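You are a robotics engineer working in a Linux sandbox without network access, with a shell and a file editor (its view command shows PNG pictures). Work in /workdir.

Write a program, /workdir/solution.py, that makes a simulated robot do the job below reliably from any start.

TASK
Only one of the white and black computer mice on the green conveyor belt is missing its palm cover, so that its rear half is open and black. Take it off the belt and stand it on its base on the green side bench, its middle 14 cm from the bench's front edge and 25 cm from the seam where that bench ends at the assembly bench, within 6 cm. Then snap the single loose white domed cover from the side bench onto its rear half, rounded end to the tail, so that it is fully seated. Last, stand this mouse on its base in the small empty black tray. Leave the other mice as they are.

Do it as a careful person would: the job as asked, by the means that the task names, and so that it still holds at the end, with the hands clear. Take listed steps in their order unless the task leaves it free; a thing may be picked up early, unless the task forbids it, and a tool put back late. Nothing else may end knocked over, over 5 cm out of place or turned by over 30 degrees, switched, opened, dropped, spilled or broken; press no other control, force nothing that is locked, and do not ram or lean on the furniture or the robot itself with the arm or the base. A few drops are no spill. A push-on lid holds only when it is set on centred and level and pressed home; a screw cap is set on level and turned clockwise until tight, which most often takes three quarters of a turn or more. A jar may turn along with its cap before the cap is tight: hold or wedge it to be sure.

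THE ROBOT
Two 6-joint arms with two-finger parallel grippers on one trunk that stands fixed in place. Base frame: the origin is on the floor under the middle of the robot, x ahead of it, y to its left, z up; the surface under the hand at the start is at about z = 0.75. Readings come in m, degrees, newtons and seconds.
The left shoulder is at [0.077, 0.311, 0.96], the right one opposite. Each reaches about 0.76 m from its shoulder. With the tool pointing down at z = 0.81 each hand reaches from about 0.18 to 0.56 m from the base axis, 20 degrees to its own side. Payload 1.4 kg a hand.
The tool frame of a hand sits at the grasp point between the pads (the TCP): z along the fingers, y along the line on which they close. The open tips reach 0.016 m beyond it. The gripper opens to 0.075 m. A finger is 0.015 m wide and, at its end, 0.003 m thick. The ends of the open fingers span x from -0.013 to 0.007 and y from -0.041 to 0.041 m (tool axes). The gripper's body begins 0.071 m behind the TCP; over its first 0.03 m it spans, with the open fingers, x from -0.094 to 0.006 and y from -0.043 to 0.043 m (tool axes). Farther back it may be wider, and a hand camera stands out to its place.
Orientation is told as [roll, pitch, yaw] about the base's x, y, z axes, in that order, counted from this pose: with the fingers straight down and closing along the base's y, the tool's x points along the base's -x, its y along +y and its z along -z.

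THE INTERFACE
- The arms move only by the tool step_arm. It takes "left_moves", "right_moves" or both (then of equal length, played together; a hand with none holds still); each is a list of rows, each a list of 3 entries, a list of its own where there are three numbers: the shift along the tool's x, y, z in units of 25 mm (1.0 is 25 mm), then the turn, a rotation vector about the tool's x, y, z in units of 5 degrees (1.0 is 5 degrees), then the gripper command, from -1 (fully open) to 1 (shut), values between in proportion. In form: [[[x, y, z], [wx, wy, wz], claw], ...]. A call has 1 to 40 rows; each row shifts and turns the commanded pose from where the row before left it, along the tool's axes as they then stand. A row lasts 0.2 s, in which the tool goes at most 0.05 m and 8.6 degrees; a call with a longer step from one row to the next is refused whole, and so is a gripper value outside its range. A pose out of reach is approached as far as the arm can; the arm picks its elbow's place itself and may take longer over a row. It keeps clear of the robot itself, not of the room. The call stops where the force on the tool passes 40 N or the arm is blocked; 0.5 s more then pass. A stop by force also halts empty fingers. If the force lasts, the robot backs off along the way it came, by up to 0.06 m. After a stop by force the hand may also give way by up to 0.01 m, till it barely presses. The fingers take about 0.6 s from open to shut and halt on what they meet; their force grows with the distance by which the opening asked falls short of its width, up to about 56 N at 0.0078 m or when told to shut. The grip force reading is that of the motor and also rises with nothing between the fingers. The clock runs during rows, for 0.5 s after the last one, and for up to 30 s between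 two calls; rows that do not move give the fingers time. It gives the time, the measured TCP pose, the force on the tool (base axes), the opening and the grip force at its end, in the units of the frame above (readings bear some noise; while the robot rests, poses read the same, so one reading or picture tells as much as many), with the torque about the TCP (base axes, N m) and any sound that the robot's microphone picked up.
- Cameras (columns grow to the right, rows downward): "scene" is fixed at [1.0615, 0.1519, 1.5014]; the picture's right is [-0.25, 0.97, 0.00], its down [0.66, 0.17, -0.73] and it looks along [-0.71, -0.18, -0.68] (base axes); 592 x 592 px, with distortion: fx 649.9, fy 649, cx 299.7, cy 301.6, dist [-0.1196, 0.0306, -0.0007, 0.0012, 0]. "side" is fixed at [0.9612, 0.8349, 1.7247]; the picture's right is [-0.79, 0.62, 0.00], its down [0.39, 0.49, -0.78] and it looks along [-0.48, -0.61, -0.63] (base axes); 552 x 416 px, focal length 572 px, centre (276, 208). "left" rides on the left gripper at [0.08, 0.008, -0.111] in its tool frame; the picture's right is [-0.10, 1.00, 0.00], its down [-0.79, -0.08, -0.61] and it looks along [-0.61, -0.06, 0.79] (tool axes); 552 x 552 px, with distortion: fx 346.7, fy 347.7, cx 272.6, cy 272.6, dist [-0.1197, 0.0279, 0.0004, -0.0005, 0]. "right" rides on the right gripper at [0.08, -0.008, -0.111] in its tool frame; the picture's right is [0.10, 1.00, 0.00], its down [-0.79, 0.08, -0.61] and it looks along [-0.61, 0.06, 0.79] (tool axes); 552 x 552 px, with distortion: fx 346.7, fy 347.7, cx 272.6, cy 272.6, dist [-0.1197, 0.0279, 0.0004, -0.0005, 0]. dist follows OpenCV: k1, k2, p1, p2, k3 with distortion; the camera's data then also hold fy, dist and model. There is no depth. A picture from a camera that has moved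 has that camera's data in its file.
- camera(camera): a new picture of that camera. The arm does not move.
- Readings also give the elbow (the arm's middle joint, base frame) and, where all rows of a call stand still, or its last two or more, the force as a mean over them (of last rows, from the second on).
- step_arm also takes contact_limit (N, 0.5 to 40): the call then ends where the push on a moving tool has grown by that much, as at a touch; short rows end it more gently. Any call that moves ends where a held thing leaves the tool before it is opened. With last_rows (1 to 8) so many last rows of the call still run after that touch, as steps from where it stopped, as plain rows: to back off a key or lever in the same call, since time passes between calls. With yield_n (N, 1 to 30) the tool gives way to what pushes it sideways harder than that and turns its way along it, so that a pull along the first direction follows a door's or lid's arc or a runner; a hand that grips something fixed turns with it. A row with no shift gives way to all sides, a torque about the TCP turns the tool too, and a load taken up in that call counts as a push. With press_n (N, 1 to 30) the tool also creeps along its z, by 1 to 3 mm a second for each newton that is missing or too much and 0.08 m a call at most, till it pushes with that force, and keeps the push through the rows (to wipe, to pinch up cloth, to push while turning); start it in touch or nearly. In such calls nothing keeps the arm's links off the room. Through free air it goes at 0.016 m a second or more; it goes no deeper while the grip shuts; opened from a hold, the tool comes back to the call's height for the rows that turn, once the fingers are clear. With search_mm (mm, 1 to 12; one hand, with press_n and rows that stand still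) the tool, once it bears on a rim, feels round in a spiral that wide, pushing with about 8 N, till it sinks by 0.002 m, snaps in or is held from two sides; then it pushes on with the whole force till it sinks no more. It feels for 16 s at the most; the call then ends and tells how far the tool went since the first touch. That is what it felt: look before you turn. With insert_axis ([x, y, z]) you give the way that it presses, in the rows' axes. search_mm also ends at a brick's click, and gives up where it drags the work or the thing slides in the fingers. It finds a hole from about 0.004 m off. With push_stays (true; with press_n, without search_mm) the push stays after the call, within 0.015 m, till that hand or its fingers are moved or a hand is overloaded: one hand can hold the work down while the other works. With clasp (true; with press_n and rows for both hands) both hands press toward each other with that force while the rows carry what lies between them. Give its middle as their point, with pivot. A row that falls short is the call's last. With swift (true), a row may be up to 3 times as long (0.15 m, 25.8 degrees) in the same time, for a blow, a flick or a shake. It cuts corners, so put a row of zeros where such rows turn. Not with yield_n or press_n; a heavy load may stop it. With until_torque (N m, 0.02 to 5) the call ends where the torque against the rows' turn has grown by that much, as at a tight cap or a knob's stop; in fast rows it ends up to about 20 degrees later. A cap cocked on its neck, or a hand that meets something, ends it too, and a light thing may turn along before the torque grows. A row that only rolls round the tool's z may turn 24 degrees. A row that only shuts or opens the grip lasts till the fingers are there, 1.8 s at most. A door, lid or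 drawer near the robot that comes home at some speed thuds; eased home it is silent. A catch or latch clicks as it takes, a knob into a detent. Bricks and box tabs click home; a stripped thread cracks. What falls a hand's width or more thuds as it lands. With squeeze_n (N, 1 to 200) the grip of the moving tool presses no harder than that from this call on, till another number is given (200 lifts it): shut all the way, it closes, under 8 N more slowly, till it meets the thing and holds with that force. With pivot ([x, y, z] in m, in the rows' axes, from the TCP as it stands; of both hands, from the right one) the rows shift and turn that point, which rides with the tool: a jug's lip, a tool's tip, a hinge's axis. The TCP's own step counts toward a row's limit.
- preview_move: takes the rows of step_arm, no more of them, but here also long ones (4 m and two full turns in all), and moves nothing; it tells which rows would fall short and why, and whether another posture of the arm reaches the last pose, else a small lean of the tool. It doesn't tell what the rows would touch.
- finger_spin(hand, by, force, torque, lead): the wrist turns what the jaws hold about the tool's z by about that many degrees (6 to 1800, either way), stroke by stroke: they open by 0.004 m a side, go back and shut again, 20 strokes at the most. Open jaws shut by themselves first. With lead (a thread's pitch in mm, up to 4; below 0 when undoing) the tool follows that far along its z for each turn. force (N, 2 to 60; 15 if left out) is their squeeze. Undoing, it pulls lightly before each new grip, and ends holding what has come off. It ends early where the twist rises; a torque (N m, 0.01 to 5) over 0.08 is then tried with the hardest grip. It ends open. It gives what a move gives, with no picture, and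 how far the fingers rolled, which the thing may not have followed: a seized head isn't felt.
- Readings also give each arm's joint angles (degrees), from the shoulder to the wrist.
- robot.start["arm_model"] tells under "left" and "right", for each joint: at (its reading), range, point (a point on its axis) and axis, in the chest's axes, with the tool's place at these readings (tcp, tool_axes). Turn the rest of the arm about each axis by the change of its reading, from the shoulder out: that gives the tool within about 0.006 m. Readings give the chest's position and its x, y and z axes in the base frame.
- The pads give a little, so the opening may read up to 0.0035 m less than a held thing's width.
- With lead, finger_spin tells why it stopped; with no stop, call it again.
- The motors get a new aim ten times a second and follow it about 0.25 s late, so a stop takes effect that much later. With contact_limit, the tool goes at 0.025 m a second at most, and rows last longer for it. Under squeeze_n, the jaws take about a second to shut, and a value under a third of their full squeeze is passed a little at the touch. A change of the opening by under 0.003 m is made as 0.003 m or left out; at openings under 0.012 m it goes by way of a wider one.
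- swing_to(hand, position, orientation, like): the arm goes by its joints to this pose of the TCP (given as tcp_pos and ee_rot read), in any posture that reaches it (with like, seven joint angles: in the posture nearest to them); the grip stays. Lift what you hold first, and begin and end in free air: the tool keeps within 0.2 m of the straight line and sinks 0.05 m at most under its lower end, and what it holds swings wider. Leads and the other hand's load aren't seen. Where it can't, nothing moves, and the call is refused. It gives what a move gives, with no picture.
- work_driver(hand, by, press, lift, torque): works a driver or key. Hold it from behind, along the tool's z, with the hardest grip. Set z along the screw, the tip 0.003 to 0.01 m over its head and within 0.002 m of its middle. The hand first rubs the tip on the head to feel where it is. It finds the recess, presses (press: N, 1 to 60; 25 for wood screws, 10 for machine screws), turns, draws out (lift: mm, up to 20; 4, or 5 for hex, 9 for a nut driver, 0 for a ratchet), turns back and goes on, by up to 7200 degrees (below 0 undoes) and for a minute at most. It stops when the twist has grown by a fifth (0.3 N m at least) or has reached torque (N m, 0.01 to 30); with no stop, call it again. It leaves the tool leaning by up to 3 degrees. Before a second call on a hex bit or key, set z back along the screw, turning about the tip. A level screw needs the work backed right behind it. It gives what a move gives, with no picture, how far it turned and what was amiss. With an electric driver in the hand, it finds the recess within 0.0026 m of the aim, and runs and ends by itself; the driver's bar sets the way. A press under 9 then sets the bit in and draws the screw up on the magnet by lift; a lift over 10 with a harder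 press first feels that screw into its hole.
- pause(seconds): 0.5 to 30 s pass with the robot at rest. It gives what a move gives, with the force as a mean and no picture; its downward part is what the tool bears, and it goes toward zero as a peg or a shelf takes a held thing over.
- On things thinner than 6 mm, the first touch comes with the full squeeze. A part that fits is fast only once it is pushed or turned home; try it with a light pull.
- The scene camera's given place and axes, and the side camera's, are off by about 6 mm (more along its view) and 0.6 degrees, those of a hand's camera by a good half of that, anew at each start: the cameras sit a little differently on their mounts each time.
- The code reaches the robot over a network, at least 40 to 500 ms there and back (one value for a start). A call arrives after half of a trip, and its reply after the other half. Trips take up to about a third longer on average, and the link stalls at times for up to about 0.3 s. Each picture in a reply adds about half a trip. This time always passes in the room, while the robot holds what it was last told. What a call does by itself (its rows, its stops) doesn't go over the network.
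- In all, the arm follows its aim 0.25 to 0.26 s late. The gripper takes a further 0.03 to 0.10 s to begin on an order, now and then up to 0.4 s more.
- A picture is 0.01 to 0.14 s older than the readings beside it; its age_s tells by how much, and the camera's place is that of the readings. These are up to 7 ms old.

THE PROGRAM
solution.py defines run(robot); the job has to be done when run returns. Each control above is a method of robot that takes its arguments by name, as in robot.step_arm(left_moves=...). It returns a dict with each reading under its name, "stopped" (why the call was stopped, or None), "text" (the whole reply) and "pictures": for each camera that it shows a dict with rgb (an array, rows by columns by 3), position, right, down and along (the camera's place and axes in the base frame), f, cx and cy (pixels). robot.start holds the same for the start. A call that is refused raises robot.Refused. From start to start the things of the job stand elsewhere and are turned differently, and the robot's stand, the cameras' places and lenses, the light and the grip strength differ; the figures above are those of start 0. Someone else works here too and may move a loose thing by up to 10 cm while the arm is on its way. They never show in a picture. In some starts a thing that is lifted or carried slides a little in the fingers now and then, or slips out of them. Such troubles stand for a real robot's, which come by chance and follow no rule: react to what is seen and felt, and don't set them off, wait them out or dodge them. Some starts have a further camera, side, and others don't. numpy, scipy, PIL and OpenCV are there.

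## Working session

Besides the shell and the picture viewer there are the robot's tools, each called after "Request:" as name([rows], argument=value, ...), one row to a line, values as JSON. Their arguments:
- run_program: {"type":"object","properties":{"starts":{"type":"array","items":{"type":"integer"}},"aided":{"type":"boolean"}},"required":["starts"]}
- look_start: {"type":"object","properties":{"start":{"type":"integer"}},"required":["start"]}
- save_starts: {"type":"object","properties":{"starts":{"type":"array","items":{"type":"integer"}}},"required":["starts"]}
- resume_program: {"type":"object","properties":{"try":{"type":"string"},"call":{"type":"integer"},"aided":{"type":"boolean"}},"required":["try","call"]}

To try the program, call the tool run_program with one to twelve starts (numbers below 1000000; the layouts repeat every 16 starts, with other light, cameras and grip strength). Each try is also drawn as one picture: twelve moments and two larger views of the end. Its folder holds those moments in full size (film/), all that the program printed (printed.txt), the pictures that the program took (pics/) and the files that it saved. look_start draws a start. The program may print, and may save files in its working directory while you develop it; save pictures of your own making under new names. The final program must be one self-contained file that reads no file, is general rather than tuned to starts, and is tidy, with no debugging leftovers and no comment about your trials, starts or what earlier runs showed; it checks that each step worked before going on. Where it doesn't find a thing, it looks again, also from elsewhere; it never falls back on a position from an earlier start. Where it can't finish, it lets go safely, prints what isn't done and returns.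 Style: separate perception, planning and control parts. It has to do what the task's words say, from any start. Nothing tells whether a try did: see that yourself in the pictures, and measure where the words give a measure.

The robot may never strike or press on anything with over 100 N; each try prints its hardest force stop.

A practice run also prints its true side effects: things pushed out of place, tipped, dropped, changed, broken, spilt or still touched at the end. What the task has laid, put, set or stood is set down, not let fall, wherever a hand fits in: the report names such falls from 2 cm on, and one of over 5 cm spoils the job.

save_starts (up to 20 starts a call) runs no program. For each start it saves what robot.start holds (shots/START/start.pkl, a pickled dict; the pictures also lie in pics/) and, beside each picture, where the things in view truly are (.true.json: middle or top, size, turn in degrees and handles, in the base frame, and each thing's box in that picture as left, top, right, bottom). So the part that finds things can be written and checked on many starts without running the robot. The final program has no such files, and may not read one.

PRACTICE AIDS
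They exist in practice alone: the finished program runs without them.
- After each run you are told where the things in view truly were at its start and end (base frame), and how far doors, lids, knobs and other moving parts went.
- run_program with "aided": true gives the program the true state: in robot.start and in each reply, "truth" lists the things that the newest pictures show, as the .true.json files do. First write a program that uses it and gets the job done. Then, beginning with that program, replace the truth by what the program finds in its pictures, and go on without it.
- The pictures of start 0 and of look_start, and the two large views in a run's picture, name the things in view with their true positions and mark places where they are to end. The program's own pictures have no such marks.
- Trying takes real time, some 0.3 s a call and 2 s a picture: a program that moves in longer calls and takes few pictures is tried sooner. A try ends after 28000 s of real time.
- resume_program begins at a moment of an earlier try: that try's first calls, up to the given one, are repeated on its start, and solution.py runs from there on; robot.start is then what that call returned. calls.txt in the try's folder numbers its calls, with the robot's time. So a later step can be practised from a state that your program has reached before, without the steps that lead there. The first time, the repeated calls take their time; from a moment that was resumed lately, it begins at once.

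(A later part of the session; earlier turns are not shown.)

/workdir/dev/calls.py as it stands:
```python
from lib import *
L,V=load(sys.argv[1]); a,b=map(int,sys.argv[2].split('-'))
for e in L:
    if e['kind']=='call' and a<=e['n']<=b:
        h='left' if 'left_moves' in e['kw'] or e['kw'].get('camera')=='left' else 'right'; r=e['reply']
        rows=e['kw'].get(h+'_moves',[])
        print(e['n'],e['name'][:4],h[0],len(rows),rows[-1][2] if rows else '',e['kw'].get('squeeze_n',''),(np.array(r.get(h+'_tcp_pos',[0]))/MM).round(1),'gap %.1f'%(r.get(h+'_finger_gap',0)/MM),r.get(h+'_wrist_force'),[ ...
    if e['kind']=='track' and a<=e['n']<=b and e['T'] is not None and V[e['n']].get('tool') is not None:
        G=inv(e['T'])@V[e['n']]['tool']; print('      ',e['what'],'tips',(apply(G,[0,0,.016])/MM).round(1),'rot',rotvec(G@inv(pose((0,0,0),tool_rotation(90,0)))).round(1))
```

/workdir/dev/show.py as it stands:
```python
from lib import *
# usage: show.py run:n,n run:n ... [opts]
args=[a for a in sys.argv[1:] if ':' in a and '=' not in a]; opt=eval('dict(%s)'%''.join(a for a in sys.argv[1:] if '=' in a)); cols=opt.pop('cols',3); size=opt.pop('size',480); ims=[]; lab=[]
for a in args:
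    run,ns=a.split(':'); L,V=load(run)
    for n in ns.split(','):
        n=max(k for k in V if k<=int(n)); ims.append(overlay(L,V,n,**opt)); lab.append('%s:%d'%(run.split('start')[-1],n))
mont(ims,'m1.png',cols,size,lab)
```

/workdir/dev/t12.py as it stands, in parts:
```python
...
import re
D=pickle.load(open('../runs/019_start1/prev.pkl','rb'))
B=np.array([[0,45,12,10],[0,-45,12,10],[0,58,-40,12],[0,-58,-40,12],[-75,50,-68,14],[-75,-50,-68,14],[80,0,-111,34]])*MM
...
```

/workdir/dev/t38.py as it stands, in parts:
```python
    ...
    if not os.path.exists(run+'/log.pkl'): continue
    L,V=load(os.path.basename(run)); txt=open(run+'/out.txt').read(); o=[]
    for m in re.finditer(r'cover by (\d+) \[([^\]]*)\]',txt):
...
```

```bash
cd /workdir/dev; python calls.py 034_start200010 14-27 | cut -c1-160; python show.py 034_start200010:18,20,22 450; grep -l "click" ../runs/*/out.txt | sed 's#../runs/##; s#/out.txt##' | tr '\n' ' '; grep -h "plan.* y-[0-9]" ../runs/0{22,28,29,32,33,34}*/out.txt | awk '{print $3,$4}' | sort | uniq -c | sort -rn | head
```

```text
14 step l 3 -1.0  [650.  190.7 792.1] gap 75.0 [0.0, 0.2, 2.0] []
15 step l 3 -1.0  [649.6 191.1 788.5] gap 75.0 [-3.1, -0.3, 0.8] []
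16 came l 0   [0.] gap 0.0 None []
       open mouse tips [  0.4 -38.   22.5] rot [32.1 -0.2 -0. ]
17 step l 4 -1.0  [648.7 191.3 773.7] gap 75.0 [-0.6, 0.5, 1.8] []
18 came l 0   [0.] gap 0.0 None []
       open mouse tips [ -0.3 -38.7   7.8] rot [31.6  0.1  0. ]
19 step l 6 1.0 45 [650.3 191.2 773. ] gap 60.1 [-1.8, -0.5, 2.2] ['heard: click, click']
20 came l 0   [0.] gap 0.0 None []
       open mouse tips [  0.5 -38.1   7.8] rot [31.6  0.2  0.3]
21 step l 5 1.0  [644.2 191.5 782.4] gap 60.1 [0.0, 0.1, -3.2] []
22 step l 4 1.0  [648.1 191.9 789. ] gap 60.1 [5.0, -1.4, -3.3] []
23 step l 3 1.0  [649.  191.  790.9] gap 60.1 [-2.0, 0.5, -2.4] []
24 step l 3 1.0  [647.7 191.8 790.5] gap 60.1 [3.7, -1.2, -2.5] []
25 step l 3 1.0  [648.9 191.4 794.6] gap 60.1 [-7.3, 1.5, -0.5] []
26 came l 0   [0.] gap 0.0 None []
       open mouse tips [  0.4 -37.8   8.3] rot [31.3  0.1  0.3]
27 step l 18 1.0  [345.8 172.7 797.2] gap 60.1 [3.3, -1.2, -2.1] []
017_start10 017_start5 017_start8 020_start26 020_start30 021_start13 022_start1005 022_start234570 023_start1005 023_start30 024_start1005 027_start13 029_start10 029_start9 034_start200010      28 open mouse
      4 mouse (540
      4 mouse (240
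      2 mouse (539
      2 mouse (389
      2 mouse (384
      1 mouse (542
      1 mouse (374
      1 mouse (351
      1 mouse (302
```

View /workdir/dev/m1.png

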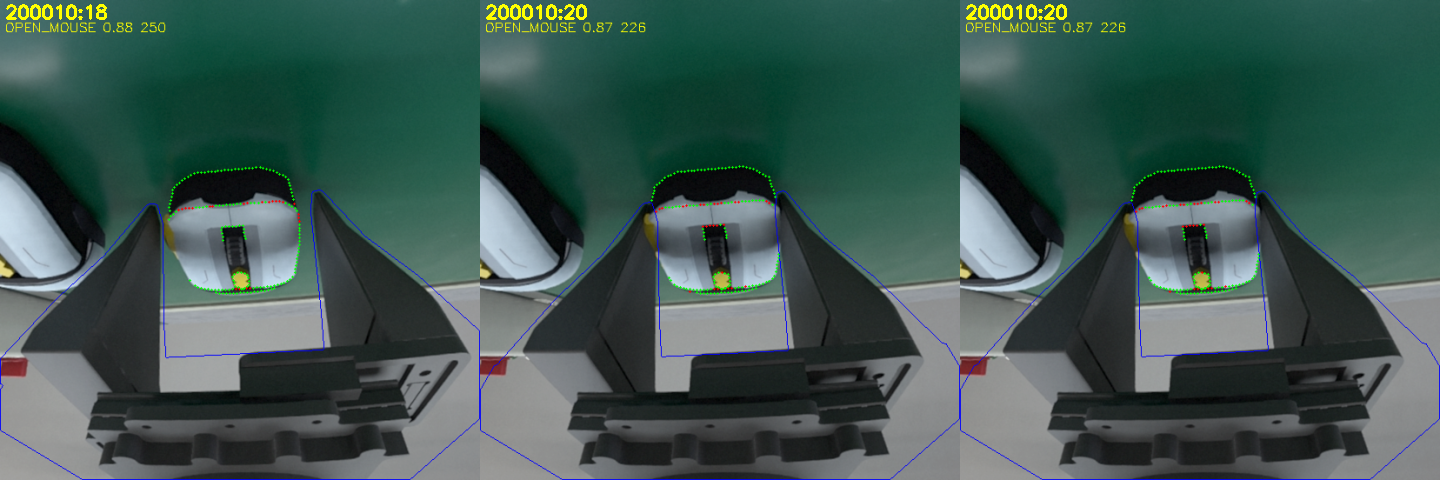

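```bash
cd /workdir/dev; sed -n 1,25p t8.py | cut -c1-260; for r in 017_start10 020_start26 020_start30 021_start13 022_start1005 022_start234570 024_start1005 027_start13 029_start10 029_start9; do echo "$r: $(grep -E 'click|^lowered' ../runs/$r/out.txt | head -4 | awk '{printf "%s %s%s; ", $1,$2,($1=="!"?" "$5$6:"")}') $(grep -E 'plan.*open mouse' ../runs/$r/out.txt | head -2| tail -1 | cut -c8-75)"; done
```

```text
from lib import *
def world(s):
    T=truth(s); bx,by=T['side bench']['top'][:2]; bench=flat_pose(bx-.14,by-.24,.75,0)
    m=T['loose-covered mouse']; mouse=Thing('open mouse',flat_pose(*m['centre'][:2],.753,m['yaw'])); cover=Thing('cover',flat_pose(bx,by-.15,.75,-90))
    tray=Thing('tray',flat_pose(*T['black tray']['top'][:2],.75,T['black tray']['yaw']))
    others=[Thing('mouse',flat_pose(bx+.26,by+.22,.753,-90)),Thing('mouse',flat_pose(bx+.248,by-.093,.753,-105))]
    return bench,mouse,cover,tray,others
def gd(kind,g):
    tip=apply(g if kind!='cover' else SEAT@g,[0,0,.016])/MM; G=g if kind!='cover' else SEAT@g
    return 'y%d h%d t%d'%(tip[1],heading_of(G),np.degrees(np.arccos(min(1,-G[2,2]))).round())
def pd(t,p): return 'NONE' if p is None else '%s %s h%d->%d z%d%s'%(p.side[0],gd(t.kind,p.grasp),wrap(yaw_of(t.T)+90),wrap(yaw_of(p.end)+90),p.height/MM,' RELAY' if p.relay else '')
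def whole(bench,mouse,cover,tray,others,rng=None):
    goal=bench@pose((.14,.25,0)); o=[]
    def noisy(T):
        if rng is None: return T
        return pose(T[:3,3]+rng.normal(0,[.004,.004,.004])+[0,0,.003],from_rotvec(rng.normal(0,[2.3,2.3,1.3]))@T[:3,:3])
    def go(t,base,ends,costs,obs):
        for _ in range(3):
            t.T=noisy(level(t.T)); base.T=noisy(level(base.T)); p=plan_carry(t,base.T,ends,costs,bench,obs); o.append(pd(t,p))
            if p is None: return False
            t.T=level(p.end)
            if not p.relay: return True
    if go(mouse,Thing('goal',goal),*bench_ends(goal,cover.T,tray.T),others+[cover,tray]):
        if not go(cover,mouse,np.array([SEAT]),np.zeros(1),others+[mouse,tray]): return o
        mouse.kind='mouse'
017_start10: ! 37 click,click'];  7 open mouse (692 187 751 h-4 l1) left y-36 h89 t36 -> (392 185 750 
020_start26: ! 51 click']; lowered 51; lowered 142;  11 open mouse (693 188 749 h-3 l1) left y-36 h89 t36 -> (384 190 750
020_start30: ! 40 click']; lowered 40;  6 open mouse (715 150 759 h-30 l1) left y-34 h89 t42 -> (346 94 750 
021_start13: ! 30 click']; lowered 30; lowered 134;  6 open mouse (692 181 766 h-35 l3) left y-38 h89 t30 -> (350 87 750 
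022_start1005: ! 39 click,click']; lowered 40; lowered 151;  6 open mouse (693 183 763 h-35 l3) left y-38 h89 t32 -> (341 88 750 
022_start234570: ! 16 click,click']; ! 32 click']; lowered 32; lowered 143;  6 open mouse (695 188 750 h-3 l1) left y-38 h89 t32 -> (391 190 750 
024_start1005: lowered 55; lowered 80; EXP 24; lowered 104;  6 open mouse (694 184 763 h-35 l3) left y-38 h89 t32 -> (341 88 750 
027_start13: ! 38 click,click']; lowered 38; lowered 206;  6 open mouse (693 184 763 h-35 l3) left y-38 h89 t32 -> (350 87 750 
029_start10: lowered 38; ! 128 click,click,; ! 129 click']; lowered 185;  7 open mouse (694 186 749 h-3 l1) left y-38 h89 t32 -> (392 185 750 
029_start9: lowered 41; ! 133 click']; lowered 179;  6 open mouse (621 243 745 h8 l4) left y32 h89 t36 -> (321 136 750 h2
```

```bash
cd /workdir/dev; ls; wc -l src/*; cat build.sh; cat src/41_plan.py
```

```text
base0.py
build.sh
calls.py
cam0.py
e1.py
e2.py
e3.py
e4.py
e5.py
e6.py
ed.py
exp1.py
exp2.py
exp3.py
exp4.py
exp5.py
exp6.py
exp7.py
f3.pkl
fault.py
faults.py
fit2.py
fit3.py
fitfinger.py
fitmodel.py
hull.py
kin.py
kin0.py
lib.py
m1.png
m2.png
model1.pkl
model2.pkl
model3.pkl
model4.pkl
mont.py
own.pkl
p3.pkl
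q3.pkl
r17_0.pkl
r17_1.pkl
sfm.py
sfm2.py
sfm3.py
show.py
sm.sh
src
src_v1
src_v2
src_v3
src_v4
src_v5
src_v6
sv0.pkl
sv1.pkl
t.py
t10.py
t11.py
t12.py
t13.py
t14.py
t15.py
t16.py
t17.py
t18.py
t19.py
t2.py
t20.py
t21.py
t22.py
t23.py
t24.py
t25.py
t26.py
t27.py
t28.py
t29.py
t3.py
t30.py
t31.py
t32.py
t33.py
t34.py
t35.py
t36.py
t37.py
t38.py
t39.py
t4.py
t5.py
t6.py
t7.py
t8.py
t9.py
tail.py
zoom.py
  108 src/10_geom.py
  120 src/20_shapes.py
  138 src/30_view.py
  156 src/31_fit.py
   70 src/32_locate.py
   53 src/33_bench.py
   79 src/40_kin.py
  222 src/41_plan.py
  163 src/60_arm.py
  455 src/70_job.py
 1564 total
#!/bin/bash
# usage: build.sh [extra files...]
cd /workdir/dev; cat src/[0-8]*.py "$@" > ../solution.py; python -m py_compile ../solution.py && wc -l ../solution.py


# ======================================================================================
# Planning: where to look from, how to hold a thing, and which way to carry it
# ======================================================================================

HOVER = 50 * MM                                 # from this height the hand goes straight down to a thing
CARRY_HEIGHTS = np.array([22, 36, 44, 50]) * MM
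RELAY_COST = 30.0                               # of setting a thing down on the way, to take it anew
RETRY_COST = 8.0                                # of a grasp, for each time that it has failed
THUMB_BUTTONS = [(y, z) for y in range(-26, 5, 3) for z in (19, 23, 27)]


def tool_rotation(heading, tilt):
    """Fingers down, leaning towards the heading; the camera is on the side away from it."""
    return turn("z", heading) @ turn("y", -tilt) @ DOWN


def heading_of(tool):
    return np.degrees(np.arctan2(-tool[0, 1], tool[1, 1]))


def viewpoint(side, mount, place, heading, distance):
    """A tool pose from which the hand's camera sees a place beside the fingers, looking roughly along the heading."""
    options = []
    for by in range(-180, 180, 15):
        for tilt in (0, 10, 20, 30):
            R = tool_rotation(heading + by, tilt)
            ray = R @ mount[:3, :3] @ unit([0, -0.2, 1])
            T = pose(place - distance * ray - R @ mount[:3, 3], R)
            T[2, 3] = max(T[2, 3], TABLE_HEIGHT + 0.12)
            options.append((abs(by) + 1.5 * tilt + 50 * max(8 - joint_room(side, T), 0), T))
    return min(options, key=lambda option: option[0])[1]


def tips_at(y, z, heading, tilt=0):
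    """The tool's pose in the mouse's frame with the fingertips at y and z (mm); heading 90 is towards the tail."""
    return pose((0, y * MM, z * MM), tool_rotation(heading, tilt)) @ pose((0, 0, -16 * MM))


def mouse_grasps(tilts):
    """(cost, tool pose) of the ways to pinch the mouse's flanks without touching its thumb buttons."""
    grasps = []
    for heading in (90, -90):
        for tilt in tilts:
            for places, cost in ((range(20, 37), 0.0), (range(-34, -47, -1), 14.0)):
                for y in places:
                    tool = tips_at(y, 4 + 6 * np.sin(np.radians(tilt)), heading, tilt)
                    finger = apply(tool, np.r_[np.reshape(FINGER_TIP, (-1, 3)), FINGER_ROOT] * MM)[:, 1:] / MM
                    rim = cv2.convexHull(finger.astype(np.float32))
                    if max(cv2.pointPolygonTest(rim, point, True) for point in THUMB_BUTTONS) < -4:
                        grasps.append((cost + 0.006 * tilt ** 2 + (heading < 0), tool))
                        break
    return grasps


def cover_grasps():
    return [(0.4 * abs(tilt) + 20 * (heading < 0), inv(SEAT) @ tips_at(24, 18, heading, tilt))
            for heading in (90, -90) for tilt in (0, -8, 10, 20, 30)]


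def hand_balls():
    """Centres (tool frame) and radii of balls that fill the lower part of the open hand and its camera."""
    edge = [[4, 2, 13, 4], [-3, 2, 13, 4], [3, 3, 0, 4], [-14, 2, 0, 4], [3, 4, -12, 5], [-25, 2, -12, 5],
            [0, 8, -30, 8], [-40, 4, -30, 8], [0, 18, -60, 12], [-75, 12, -68, 14], [-88, -37, -76, 12]]
    one = np.array(edge, float) + [0, 37.5, 0, 0]
    balls = np.r_[one, one * [1, -1, 1, 1], [[80, 0, -111, 26]]] * MM
    return balls[:, :3], balls[:, 3]


GRASPS = {"open mouse": mouse_grasps((0, 8, 16, 24, 28, 32, 36, 40, 44, 47)),
          "mouse": mouse_grasps((0, 8, 16, 24, 30)),
          "cover": cover_grasps()}
HAND_POINTS, HAND_RADII = hand_balls()


def clearance(points, radii, obstacles):
    """The least distance between each set of balls and the obstacles."""
    least = np.ones(points.shape[:-2])
    for thing in obstacles:
        half_x, half_y, corner, wall, ridge = (np.array(entry) * MM for entry in BLOCKS[thing.kind])
        local = apply(inv(level(thing.T)), points)
        d = abs(local[..., :2]) - [half_x - corner, half_y - corner]
        beside = np.linalg.norm(np.maximum(d, 0), axis=-1) + np.minimum(d.max(-1), 0) - corner
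        beside, above = np.maximum(beside, -beside - wall), local[..., 2] - np.interp(local[..., 1], *ridge)
        distance = np.where((beside > 0) & (above > 0), np.hypot(beside, above), np.maximum(beside, above))
        least = np.minimum(least, (distance - radii).min(-1))
    return least


def footprint(kind):
    half_x, half_y, corner = BLOCKS[kind][:3]
    flanks = [[x, y, 0] for x in (-half_x, half_x) for y in np.linspace(corner - half_y, half_y - corner, 5)]
    return np.r_[rounded_rectangle(half_x, half_y, corner, 0), flanks] * MM


def hold_costs(side, kind, frame, poses, obstacles):
    """For each pose of a thing in a frame and each grasp, what it costs to take it or set it down there.

    The frame is one that the arm has seen, with the arm's own errors in it. That decides what is in reach,
    while the room around the hand is that of the level table. What can't be done costs infinitely much.
    """
    costs, grasps = map(np.array, zip(*GRASPS[kind]))
    tools = np.asarray(poses)[:, None] @ grasps
    room = np.minimum(joint_room(side, frame @ tools), joint_room(side, pose(HOVER * UP) @ frame @ tools) + 5)
    hand = placed((frame if propped(frame) else level(frame)) @ tools, HAND_POINTS)
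    free = clearance(hand, HAND_RADII, obstacles) / MM
    total = costs / 2 + 0.03 * np.maximum(25 - room, 0) ** 2 + 0.4 * np.maximum(15 - free, 0)
    return np.where((room > 3) & (free > 0), total, np.inf)


def link_costs(kind, starts, ends, obstacles):
    """The least cost of taking a thing from each start to each end, with either arm; both are (frame, poses)."""
    return np.min([hold_costs(side, kind, *starts, obstacles)[:, None] + hold_costs(side, kind, *ends, obstacles)
                   for side in SIDES], (0, 3))


def free_spots(kind, bench, obstacles):
    """Poses, in the side bench's frame, at which a thing can be set down on it."""
    spots = np.array([flat_pose(x, y, 0, yaw) for x in (0.10, 0.14, 0.18) for y in np.arange(0.06, 0.31, 0.04)
                      for yaw in range(0, 360, 15)])
    return spots[clearance(placed(bench @ spots, footprint(kind)), 0, obstacles) > 0.03]


def carried_over(start, end, height):
    """The pose of a thing that rested at the start, turned like the end and held over it at a height (z)."""
    return pose((*end[:2, 3], height), turn("z", yaw_of(end) - yaw_of(start)) @ start[:3, :3])


def carry_height(side, thing, end, grasp, obstacles):
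    """The lowest height over the table at which the straight way to the end is free and within reach, or None."""
    points = np.r_[HAND_POINTS, apply(inv(grasp), footprint(thing.kind))]
    radii = np.r_[HAND_RADII, np.zeros(len(points) - len(HAND_RADII))]

    def way(start, height):
        A, B = (carried_over(start, place, TABLE_HEIGHT + height) @ grasp for place in (start, end))
        return np.array(straight_path(side, A, B, np.linspace(0, 1, 30)))

    for height in CARRY_HEIGHTS:
        if joint_room(side, way(thing.T, height)).min() < 0:
            return None
        free = clearance(placed(way(level(thing.T), height), points), radii, obstacles)
        if free.min() > min(13 * MM, free[0] - MM) or (height == CARRY_HEIGHTS[-1] and free.min() > 0):
            return height
    return None


class Carry:
    """One way of moving a thing: arm, tool pose on the thing, where to, how high, and whether that is a relay."""

    def __init__(self, side, grasp, end, height, relay):
        self.side, self.grasp, self.end, self.height, self.relay = side, grasp, end, height, relay


def plan_carry(thing, base, ends, end_costs, bench, obstacles, sides=SIDES):
    """The best next carry that takes a thing to one of the ends, which are given in the frame of the base,
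    or to a spot from which it can get there; None if there is none."""
    spots = free_spots(thing.kind, bench, obstacles)
    onward = (link_costs(thing.kind, (bench, spots), (base, ends), obstacles) + end_costs).min(1)
    targets, costs = np.r_[base @ ends, bench @ spots], np.r_[end_costs, RELAY_COST + onward]
    costs += 0.02 * abs(wrap(np.array([yaw_of(T) for T in targets]) - yaw_of(thing.T)))
    options = []
    for side in sides:
        failures = [sum(carry.side == side and carry.grasp is grasp for carry in thing.failed)
                    for _, grasp in GRASPS[thing.kind]]
        taking = hold_costs(side, thing.kind, thing.T, [np.eye(4)], obstacles) + RETRY_COST * np.array(failures)
        setting = [hold_costs(side, thing.kind, *where, obstacles) for where in ((base, ends), (bench, spots))]
        total = taking + np.concatenate(setting) + costs[:, None]
        options += [(total[i, k], side, i, k) for i, k in np.argwhere(np.isfinite(total))]
    best_cost, best = np.inf, None
    for cost, side, i, k in sorted(options)[:300]:
        if cost >= best_cost:
            break
        grasp = GRASPS[thing.kind][k][1]
        height = carry_height(side, thing, targets[i], grasp, obstacles)
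        if height is not None and cost + 0.15 * (height - CARRY_HEIGHTS[0]) / MM < best_cost:
            best_cost = cost + 0.15 * (height - CARRY_HEIGHTS[0]) / MM
            best = Carry(side, grasp, targets[i], height, i >= len(ends))
    return best


def best_end(side, tool, held, ends, costs):
    """Of the ends for a thing that the tool holds at the pose `held`, the index of the best in reach, or None."""
    tools = ends @ inv(held)
    room = np.minimum(joint_room(side, tools), joint_room(side, pose(CARRY_HEIGHTS[1] * UP) @ tools))
    turns = abs(joints_for(side, tools) - joints_for(side, tool))[:, [0, 5]].sum(1)
    total = np.where(room > 1, costs + 0.03 * np.maximum(20 - room, 0) ** 2 + 0.1 * turns, np.inf)
    return int(total.argmin()) if np.isfinite(total.min()) else None


def hand_for_seat(mouse, cover, preferred):
    """The arm and the grasp with which to reach both a cover that lies on the mouse and its seat, or None."""
    costs = {side: hold_costs(side, "cover", mouse, [SEAT, inv(mouse) @ cover], []).mean(0) + 10 * (side != preferred)
             for side in SIDES}
    side = min(SIDES, key=lambda side: costs[side].min())
    return (side, GRASPS["cover"][costs[side].argmin()][1]) if np.isfinite(costs[side].min()) else None


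def nearer_side(T):
    return "left" if T[1, 3] > 0 else "right"


def hand_over_nose(mouse):
    """The arm whose camera best gets to look over a mouse's nose at its rear."""
    return max(SIDES, key=lambda side: joint_room(side, level(mouse) @ tips_at(0, 100, 90)))


def tray_ends():
    """The mouse's possible poses in the tray's frame, and their costs."""
    turns = np.arange(-45, 46, 7.5)
    ends = [flat_pose(0, 0, TRAY_FLOOR, yaw + half) for half in (0, 180) for yaw in turns]
    return np.array(ends), np.tile(0.002 * turns ** 2, 2)


def bench_ends(goal, cover, tray):
    """The mouse's possible poses in the goal's frame; their costs tell how hard the later steps are from there."""
    ends = np.array([flat_pose(0, 0, 0, yaw) for yaw in np.arange(0, 360, 7.5)])
    seating = np.min([hold_costs(side, "cover", goal, ends @ SEAT, []).min(1) for side in SIDES], 0)
    covering = np.minimum(link_costs("cover", (cover, [np.eye(4)]), (goal, ends @ SEAT), [])[0], RELAY_COST + seating)
    in_tray, tray_costs = tray_ends()
    traying = np.minimum((link_costs("mouse", (goal, ends), (tray, in_tray), []) + tray_costs).min(1), RELAY_COST)
    return ends, 2 * covering + 0.5 * traying
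```

```bash
cd /workdir/dev; cat src/70_job.py; cat t8.py
```

```text
# ======================================================================================
# The job
# ======================================================================================

GOAL_ON_BENCH = pose((0.14, 0.25, 0))       # from the front edge, and from the seam
BENCH_DEPTH = 0.30                          # from the front edge to the belt
SQUEEZE = {"open mouse": 45, "mouse": 45, "cover": 12}    # N
PRESSES = ((39, 28), (41, 31), (37, 31))    # where along the mouse (mm), and how hard (N)
WORK_AREA = flat_pose(0.45, 0.0, TABLE_HEIGHT, 0), 0.52   # its middle and its radius
LOOKOUTS = (("right", 0.36, -0.12), ("left", 0.6, 0.2), ("left", 0.36, 0.1), ("right", 0.34, -0.35),
            ("right", 0.6, -0.02), ("left", 0.62, 0.38))
MOST_STEPS, MOST_TROUBLES = 24, 10


def centred(error, slack=1):
    """Whether a cover at this pose relative to its seat lies in its guides."""
    return max(*abs(error[:3, 3]) / MM / [1.4, 1.4, 2.8], np.linalg.norm(rotvec(error)) / 2.2) < slack


def stands_in(tray, mouse):
    """Whether a mouse stands upright on the tray's floor."""
    local = inv(tray) @ mouse
    inside = (abs(apply(local, footprint("mouse"))[:, :2]) < np.array(BLOCKS["tray"][:2]) * MM - 2 * MM).all()
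    return bool(inside and lean_of(local) < 6 and local[2, 3] < TRAY_FLOOR + 8 * MM)


class Job:
    """What is known of the room, and the steps of the work."""

    def __init__(self, robot):
        self.robot = robot
        self.arms = {side: Arm(robot, side) for side in SIDES}
        self.working = None
        self.bench, self.views = None, []
        self.mouse, self.cover, self.tray = Thing("open mouse"), Thing("cover"), Thing("tray")
        self.other_mice = []
        self.on_bench = self.in_tray = False
        self.presses = 0

    @property
    def covered(self):
        """Whether the cover lies on the mouse, snapped or not."""
        return self.mouse.kind == "mouse"

    @property
    def snapped(self):
        return self.covered and any(arm.heard_snap for arm in self.arms.values())

    def forget_snap(self):
        for arm in self.arms.values():
            arm.heard_snap = False

    # ---------------------------------------------------------------- looking

    def use(self, side):
        """Takes all other arms out of the way, and returns this one."""
        for arm in self.arms.values():
            if arm.side != side:
                arm.park()
        self.working = side
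        return self.arms.get(side)

    def overview(self, source):
        """A picture from a fixed camera, given by its name, or from a lookout; and the area that it serves for."""
        if source in LOOKOUTS:
            side, x, y = source
            middle = flat_pose(x, y, TABLE_HEIGHT, 0)
            return self.use(side).look_at(middle, 0, 0.42), (middle, 0.26)
        self.use(None)
        return View(self.robot.camera(camera=source)["pictures"][source]), WORK_AREA

    def overviews(self):
        """The pictures of this survey, each taken when it is first needed."""
        fixed = [name for name in ("scene", "side") if name in self.robot.start["pictures"]]
        for k, source in enumerate([*fixed, *LOOKOUTS]):
            if k == len(self.views):
                self.views.append(self.overview(source))
            yield self.views[k]

    def loose_things(self):
        return [self.mouse, self.tray] + [self.cover] * (not self.covered)

    def obstacles(self, thing):
        return [other for other in self.loose_things() + self.other_mice if other is not thing]

    def find(self, view, kind, *where):
        """The pose of the job's own thing of this kind, leaving aside what belongs to the other mice; or None."""
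        for T in find_all(view, kind, *where):
            across, along, _ = apply(inv(self.bench), T[:3, 3])
            if (kind != "open mouse" and across > BENCH_DEPTH) or (kind == "cover" and along < -0.12):
                continue
            if across > 0 and clearance(T[None, :3, 3], 0, self.other_mice) > 5 * MM:
                return T
        return None

    def locate(self, *kinds):
        """Searches the overviews for a thing of one of these kinds; returns its kind and its pose."""
        for view, area in self.overviews():
            for kind in kinds:
                T = self.find(view, kind, *area)
                if T is not None:
                    return kind, T
        raise Trouble("the %s is not in sight" % kinds[0])

    def locate_bench(self):
        views = [View(picture) for picture in self.robot.start["pictures"].values()]
        for view, _ in self.overviews():
            views.append(view)
            bench = find_bench(views)
            if bench is not None:
                return bench
        raise Trouble("the bench's seam is not in sight")

    def note_other_mice(self, poses):
        """Of finished mice at these poses, keeps those in mind that stand on the belt."""
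        for T in poses:
            if apply(inv(self.bench), T[:3, 3])[0] > BENCH_DEPTH:
                self.other_mice = [mouse for mouse in self.other_mice if gap_between(mouse.T, T)[0] > 0.05]
                self.other_mice.append(Thing("mouse", T))

    def survey(self):
        """Finds the bench and the loose things, and sees what still holds of the work so far."""
        self.views, self.other_mice = [], []
        self.bench = self.locate_bench() if self.bench is None else self.bench
        view, area = next(self.overviews())
        self.note_other_mice(find_all(view, "mouse", *area))
        _, self.tray.T = self.locate("tray")
        if self.snapped:
            with suppress(Trouble):     # on the tray's rim it only shows from close by, where it was last held
                self.mouse.kind, self.mouse.T = self.locate("mouse", "open mouse")
        elif self.on_bench:
            _, self.mouse.T = self.locate("open mouse", "mouse", "mouse front")
            self.examine(hand_over_nose(self.mouse.T))
        else:
            _, self.mouse.T = self.locate("open mouse")
        if not self.covered:
            _, self.cover.T = self.locate("cover")
            self.on_bench = self.on_bench and self.mouse_at_goal(0.045)
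            self.forget_snap()

    def spot(self, arm, thing, heading):
        """Finds a thing from a little way off, and from elsewhere if that won't do; returns the picture."""
        for aside, distance in ((0, 0.27), (45, 0.33), (-45, 0.33)):
            view = arm.look_at(thing.T, heading + aside, distance)
            for scope in ((0.045, 15, UPRIGHT), (0.14, 180, UPRIGHT), (0.14, 180, LEANING)):
                T = self.find(view, thing.kind, level(thing.T), *scope)
                if T is not None:
                    thing.T = T
                    return view
        raise Trouble("the %s is not where it was" % thing.kind)

    def inspect(self, arm, thing, heading):
        """Sees with this arm where a thing and its neighbours are."""
        view = self.spot(arm, thing, heading)
        if thing is self.mouse and not self.on_bench:
            around = find_all(view, "mouse", level(thing.T), 0.22)
            self.note_other_mice(T for T in around if gap_between(T, thing.T)[0] > 0.05)
        for other in self.obstacles(thing):
            if gap_between(other.T, thing.T)[0] < 0.2:
                where = other.kind, level(other.T), 0.045, 15
                other.T = (find_all(view, *where) or find_all(arm.look_at(other.T, heading), *where) or [other.T])[0]

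    def examine(self, side):
        """Looks over the mouse's nose to see whether the cover lies on or against its rear, and how."""
        front = Thing("mouse front", self.mouse.T)
        view = self.spot(self.use(side), front, yaw_of(front.T) + 90)
        whole = find_all(view, "mouse", front.T, 0.02, 0)
        cover = find_cover_by(view, front.T)
        cover = front.T @ SEAT if cover is None and whole else cover
        self.mouse.kind, self.mouse.T = "open mouse", front.T
        if cover is not None and clearance(apply(cover, footprint("cover")), 0, [self.mouse]) < 0:
            self.mouse.kind, self.cover.T = "mouse", cover

    def rehearse(self, arm, base, tool):
        """Sees a thing with the empty hand held much as it will be with its load, which will then hide some of it."""
        expected = base.T
        self.inspect(arm, base, heading_of(base.T @ tool))
        if not close(expected, base.T, 0.045, 15):
            raise Trouble("the %s has moved" % base.kind)
        arm.travel(pose(HOVER * UP) @ base.T @ tool)
        self.sight(arm.look(), base)

    def sight(self, view, thing, held=False):
        """Updates the pose of a thing that should be close to where it was."""
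        T = track(view, thing.kind, thing.T, held)
        if T is None:
            T = (find_all(view, thing.kind, thing.T, 0.04, 15) + [None])[0]
        if T is None:
            raise Trouble("the %s is not where it was" % thing.kind)
        thing.T = T

    def check_hold(self, arm):
        """Sees how the load lies in the fingers now; returns the picture, with the load masked."""
        view, thing = arm.look(), arm.load
        thing.T = arm.T @ arm.held
        if not arm.holds():
            raise Trouble("the %s is not in the fingers" % thing.kind)
        self.sight(view, thing, held=True)
        arm.held = inv(arm.T) @ thing.T
        mask_out(view, thing.kind, thing.T)
        return view

    def cover_error(self, arm, grasp):
        """Sees the cover and the mouse under it from above; returns the cover's pose relative to its seat."""
        arm.travel(pose(HOVER * UP) @ self.cover.T @ grasp)
        view, body = arm.look(), Thing("open mouse", self.mouse.T)
        self.sight(view, self.cover)
        mask_out(view, "cover", self.cover.T)
        self.sight(view, body)
        self.mouse.T = body.T
        if not shows_cover(view, self.cover.T, self.mouse.T):
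            raise Trouble("the cover is not on the mouse")
        return inv(self.mouse.T @ SEAT) @ self.cover.T

    def mouse_at_goal(self, within):
        miss = np.linalg.norm((self.mouse.T - self.bench @ GOAL_ON_BENCH)[:2, 3])
        return bool(miss < within and lean_of(self.mouse.T) < 15)

    # ---------------------------------------------------------------- handling

    def descend(self, arm, thing, tool, heights):
        """Brings the tool down to a pose on a thing, and looks at each height before it goes on."""
        def aim(height):
            return thing.T @ pose((0, 0, height)) @ tool

        arm.travel(aim(heights[0]))
        for height in heights:
            for _ in range(3):
                if joint_room(arm.side, aim(heights[-1])) < -2:
                    raise Trouble("the %s is out of reach" % thing.kind)
                arm.move(aim(height), 0.05, 1.2 * MM + 0.05 * height)
                self.sight(arm.look(), thing)
                miss = gap_between(arm.T, aim(height))[0]
                if miss < 2.5 * MM + 0.07 * height:
                    break
            if miss > 6 * MM + 0.15 * height:
                raise Trouble("the hand does not get to the %s" % thing.kind)

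    def pick(self, arm, thing, grasp, lift):
        """Grips a thing and lifts it; returns the pose in which it rested."""
        self.descend(arm, thing, grasp, (HOVER, 15 * MM, 0))
        arm.shut(SQUEEZE[thing.kind])
        if not arm.holds():
            raise Trouble("the fingers missed the %s" % thing.kind)
        self.sight(arm.look(), thing)
        rest = thing.T
        arm.load, arm.held = thing, inv(arm.T) @ rest
        arm.way_back = shifted(arm.T, lift * UP), lift
        arm.move(arm.way_back[0], 0.05)
        self.check_hold(arm)
        return rest

    def fetch(self, thing, base, ends, costs):
        """Takes a thing and carries it over the best of the ends, which are given in the frame of the base.

        Returns the arm that holds it; or None, if it had to set the thing down on the way.
        """
        def plan(sides):
            return plan_carry(thing, base.T, ends, costs, self.bench, self.obstacles(thing), sides)

        rough = plan(SIDES)
        heading = heading_of(thing.T @ rough.grasp) if rough else 0
        first = rough.side if rough else nearer_side(thing.T)
        for side in sorted(SIDES, key=lambda side: side != first):
            arm = self.use(side)
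            self.inspect(arm, thing, heading)
            carry = plan([side])
            if carry and not carry.relay and base in self.loose_things():
                self.rehearse(arm, base, inv(base.T) @ carry.end @ carry.grasp)
                carry = plan([side])
            if carry:
                break
        else:
            raise Trouble("no hand can take the %s" % thing.kind)
        try:
            rest = self.pick(arm, thing, carry.grasp, carry.height)
        except Trouble:
            thing.failed.append(carry)
            raise
        rest = level(rest) if propped(rest) else rest
        table = TABLE_HEIGHT if carry.relay else base.T[2, 3]
        arm.move(carried_over(rest, carry.end, table + carry.height) @ inv(arm.held), 0.1)
        if carry.relay:
            self.set_down(arm, carry.height)
            return None
        return arm

    def let_go(self, arm):
        """Opens the fingers and lifts them clear; returns the picture from there."""
        arm.load.T = arm.T @ arm.held
        arm.open()
        arm.move(shifted(arm.T, HOVER * UP), 0.06)
        return arm.look()

    def set_down(self, arm, height):
        """Lowers the load from about this height until it stands, lets go, and sees where it is."""
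        thing, meant = arm.load, arm.T @ arm.held
        self.check_hold(arm)
        if not close(thing.T, meant, 4 * MM, 2):
            arm.move(meant @ inv(arm.held), 0.05)
        arm.lower(height)
        self.sight(self.let_go(arm), thing)

    def recover(self):
        """Takes a load back to where it came from, and leaves both hands empty, open and clear of the things."""
        for arm in self.arms.values():
            if arm.load is not None and arm.holds():
                lifted, lift = arm.way_back
                with suppress(Trouble):
                    arm.rise(lifted[2, 3])
                    arm.move(lifted, 0.1)
                with suppress(Trouble):
                    arm.lower(lift)
            if arm.load is not None:
                arm.load.T = arm.T @ arm.held
            with suppress(Trouble):
                if arm.claw > 0:
                    arm.open()
                arm.rise(FREE_HEIGHT)

    # ---------------------------------------------------------------- the steps

    def stand_on_bench(self):
        goal = Thing("goal", self.bench @ GOAL_ON_BENCH)
        arm = self.fetch(self.mouse, goal, *bench_ends(goal.T, self.cover.T, self.tray.T))
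        if arm:
            self.set_down(arm, (arm.T @ arm.held)[2, 3] - TABLE_HEIGHT)
            self.on_bench = self.mouse_at_goal(0.025)

    def bring_cover(self):
        arm = self.fetch(self.cover, self.mouse, np.array([SEAT]), np.zeros(1))
        if arm:
            self.lay_cover(arm)

    def lay_cover(self, arm):
        """Guides the held cover down to its seat, watching both, and lets go of it."""
        def over_seat(height):
            return self.mouse.T @ pose((0, 0.5 * MM, height)) @ SEAT @ inv(arm.held)

        def watch():
            self.sight(self.check_hold(arm), self.mouse)
            if self.mouse.T[2, 3] > stood[2, 3] + 0.02:
                raise Trouble("the mouse hangs on the cover")

        stood = self.mouse.T
        watch()
        for height in np.array([38, 24, 12, 6, 3]) * MM:
            for _ in range(3 if height > 5 * MM else 5):
                if joint_room(arm.side, over_seat(height)) < -1:
                    raise Trouble("the cover's seat is out of reach")
                arm.move(over_seat(height), 0.04, 0.8 * MM + 0.04 * height)
                watch()
                miss = np.linalg.norm((inv(self.mouse.T) @ self.cover.T - SEAT)[:2, 3] - [0, 0.5 * MM])
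                if miss < 0.7 * MM + 0.12 * height:
                    break
        arm.push(over_seat(0), arm.held[:3, 3], -2.5 * self.mouse.T[:3, 2])
        self.mouse.kind = "mouse"
        self.let_go(arm)

    def hand_for_cover(self):
        """The arm and the grasp for the cover that lies on the mouse, once that arm has seen it."""
        hand = hand_for_seat(self.mouse.T, self.cover.T, self.working)
        if hand is None:
            raise Trouble("no hand can reach the cover on the mouse")
        if hand[0] != self.working:
            self.examine(hand[0])
        if not self.covered:
            raise Trouble("the cover is not on the mouse")
        return self.arms[hand[0]], hand[1]

    def seat_cover(self):
        """Presses the cover home if it lies centred on the mouse, and else lays it anew."""
        arm, grasp = self.hand_for_cover()
        if self.presses < len(PRESSES) and centred(self.cover_error(arm, grasp)):
            self.presses += 1
            self.press(arm, heading_of(SEAT @ grasp), *PRESSES[self.presses - 1])
            if not centred(self.cover_error(arm, grasp), 2):
                self.forget_snap()
        else:
            self.presses = 0
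            self.examine(arm.side)
            arm, grasp = self.hand_for_cover()
            self.pick(arm, self.cover, grasp, CARRY_HEIGHTS[2])
            self.mouse.kind = "open mouse"
            self.lay_cover(arm)

    def press(self, arm, heading, y, force):
        """Pushes on the cover's dome with the shut fingertips."""
        tool = tips_at(y, np.interp(y, [33, 47], [40.2, 33.9]), heading)
        arm.shut(30)
        self.descend(arm, self.mouse, tool, (15 * MM, 4 * MM))
        arm.push(self.mouse.T @ tool, (0, 0, 16 * MM), -force * self.mouse.T[:3, 2])
        arm.ease_off(12 * MM)
        arm.move(shifted(arm.T, 10 * MM * UP), 0.05)
        arm.open()
        self.cover.T = self.mouse.T @ SEAT

    def stand_in_tray(self):
        if gap_between(self.mouse.T, self.tray.T)[0] < 0.05:
            arm = self.use(nearer_side(self.tray.T))
            self.inspect(arm, self.mouse, 0)
            self.check_tray(arm)
        ends, costs = tray_ends()
        arm = None if self.in_tray else self.fetch(self.mouse, self.tray, ends, costs)
        if not arm:
            return
        height = CARRY_HEIGHTS[1] - TRAY_FLOOR
        self.sight(self.check_hold(arm), self.tray)
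        k = best_end(arm.side, arm.T, arm.held, self.tray.T @ ends, costs)
        if k is None:
            raise Trouble("the tray is out of reach")
        above = pose(height * UP) @ ends[k]
        for _ in range(4):
            arm.move(self.tray.T @ above @ inv(arm.held), 0.06, 2 * MM)
            self.sight(self.check_hold(arm), self.tray)
            if close(self.mouse.T, self.tray.T @ above, 5 * MM, 3):
                break
        self.set_down(arm, height)
        self.check_tray(arm)

    def check_tray(self, arm):
        view = arm.look_at(self.tray.T, heading_of(arm.T))
        self.sight(view, self.mouse)
        mask_out(view, "mouse", self.mouse.T)
        self.sight(view, self.tray)
        self.in_tray = stands_in(self.tray.T, self.mouse.T)

    def steps_left(self):
        steps = ((self.on_bench, self.stand_on_bench, "standing the mouse on the side bench"),
                 (self.covered, self.bring_cover, "laying the cover on the mouse"),
                 (self.snapped, self.seat_cover, "snapping the cover home"),
                 (self.in_tray, self.stand_in_tray, "standing the mouse in the tray"))
        return [(step, words) for done, step, words in steps if not done]


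def run(robot):
    job, surveyed, troubles = Job(robot), False, 0
    for _ in range(MOST_STEPS):
        if not job.steps_left() or troubles == MOST_TROUBLES:
            break
        try:
            if not surveyed:
                job.survey()
                surveyed = True
            job.steps_left()[0][0]()
        except (Trouble, ValueError) as trouble:
            print("Looking again, because", trouble)
            surveyed, troubles = False, troubles + 1
            job.recover()
    with suppress(Trouble):
        job.use(None)
    left = [words for _, words in job.steps_left()]
    print("Not done: " + "; ".join(left) if left else "Done.")
from lib import *
def world(s):
    T=truth(s); bx,by=T['side bench']['top'][:2]; bench=flat_pose(bx-.14,by-.24,.75,0)
    m=T['loose-covered mouse']; mouse=Thing('open mouse',flat_pose(*m['centre'][:2],.753,m['yaw'])); cover=Thing('cover',flat_pose(bx,by-.15,.75,-90))
    tray=Thing('tray',flat_pose(*T['black tray']['top'][:2],.75,T['black tray']['yaw']))
    others=[Thing('mouse',flat_pose(bx+.26,by+.22,.753,-90)),Thing('mouse',flat_pose(bx+.248,by-.093,.753,-105))]
    return bench,mouse,cover,tray,others
def gd(kind,g):
    tip=apply(g if kind!='cover' else SEAT@g,[0,0,.016])/MM; G=g if kind!='cover' else SEAT@g
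    return 'y%d h%d t%d'%(tip[1],heading_of(G),np.degrees(np.arccos(min(1,-G[2,2]))).round())
def pd(t,p): return 'NONE' if p is None else '%s %s h%d->%d z%d%s'%(p.side[0],gd(t.kind,p.grasp),wrap(yaw_of(t.T)+90),wrap(yaw_of(p.end)+90),p.height/MM,' RELAY' if p.relay else '')
def whole(bench,mouse,cover,tray,others,rng=None):
    goal=bench@pose((.14,.25,0)); o=[]
    def noisy(T):
        if rng is None: return T
        return pose(T[:3,3]+rng.normal(0,[.004,.004,.004])+[0,0,.003],from_rotvec(rng.normal(0,[2.3,2.3,1.3]))@T[:3,:3])
    def go(t,base,ends,costs,obs):
        for _ in range(3):
            t.T=noisy(level(t.T)); base.T=noisy(level(base.T)); p=plan_carry(t,base.T,ends,costs,bench,obs); o.append(pd(t,p))
            if p is None: return False
            t.T=level(p.end)
            if not p.relay: return True
    if go(mouse,Thing('goal',goal),*bench_ends(goal,cover.T,tray.T),others+[cover,tray]):
        if not go(cover,mouse,np.array([SEAT]),np.zeros(1),others+[mouse,tray]): return o
        mouse.kind='mouse'
        go(mouse,tray,*tray_ends(),others+[tray])
    return o
if __name__=='__main__':
  for s in range(16):
    t0=time.time(); print(s,' | '.join(whole(*world(s))),round(time.time()-t0,1))
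```

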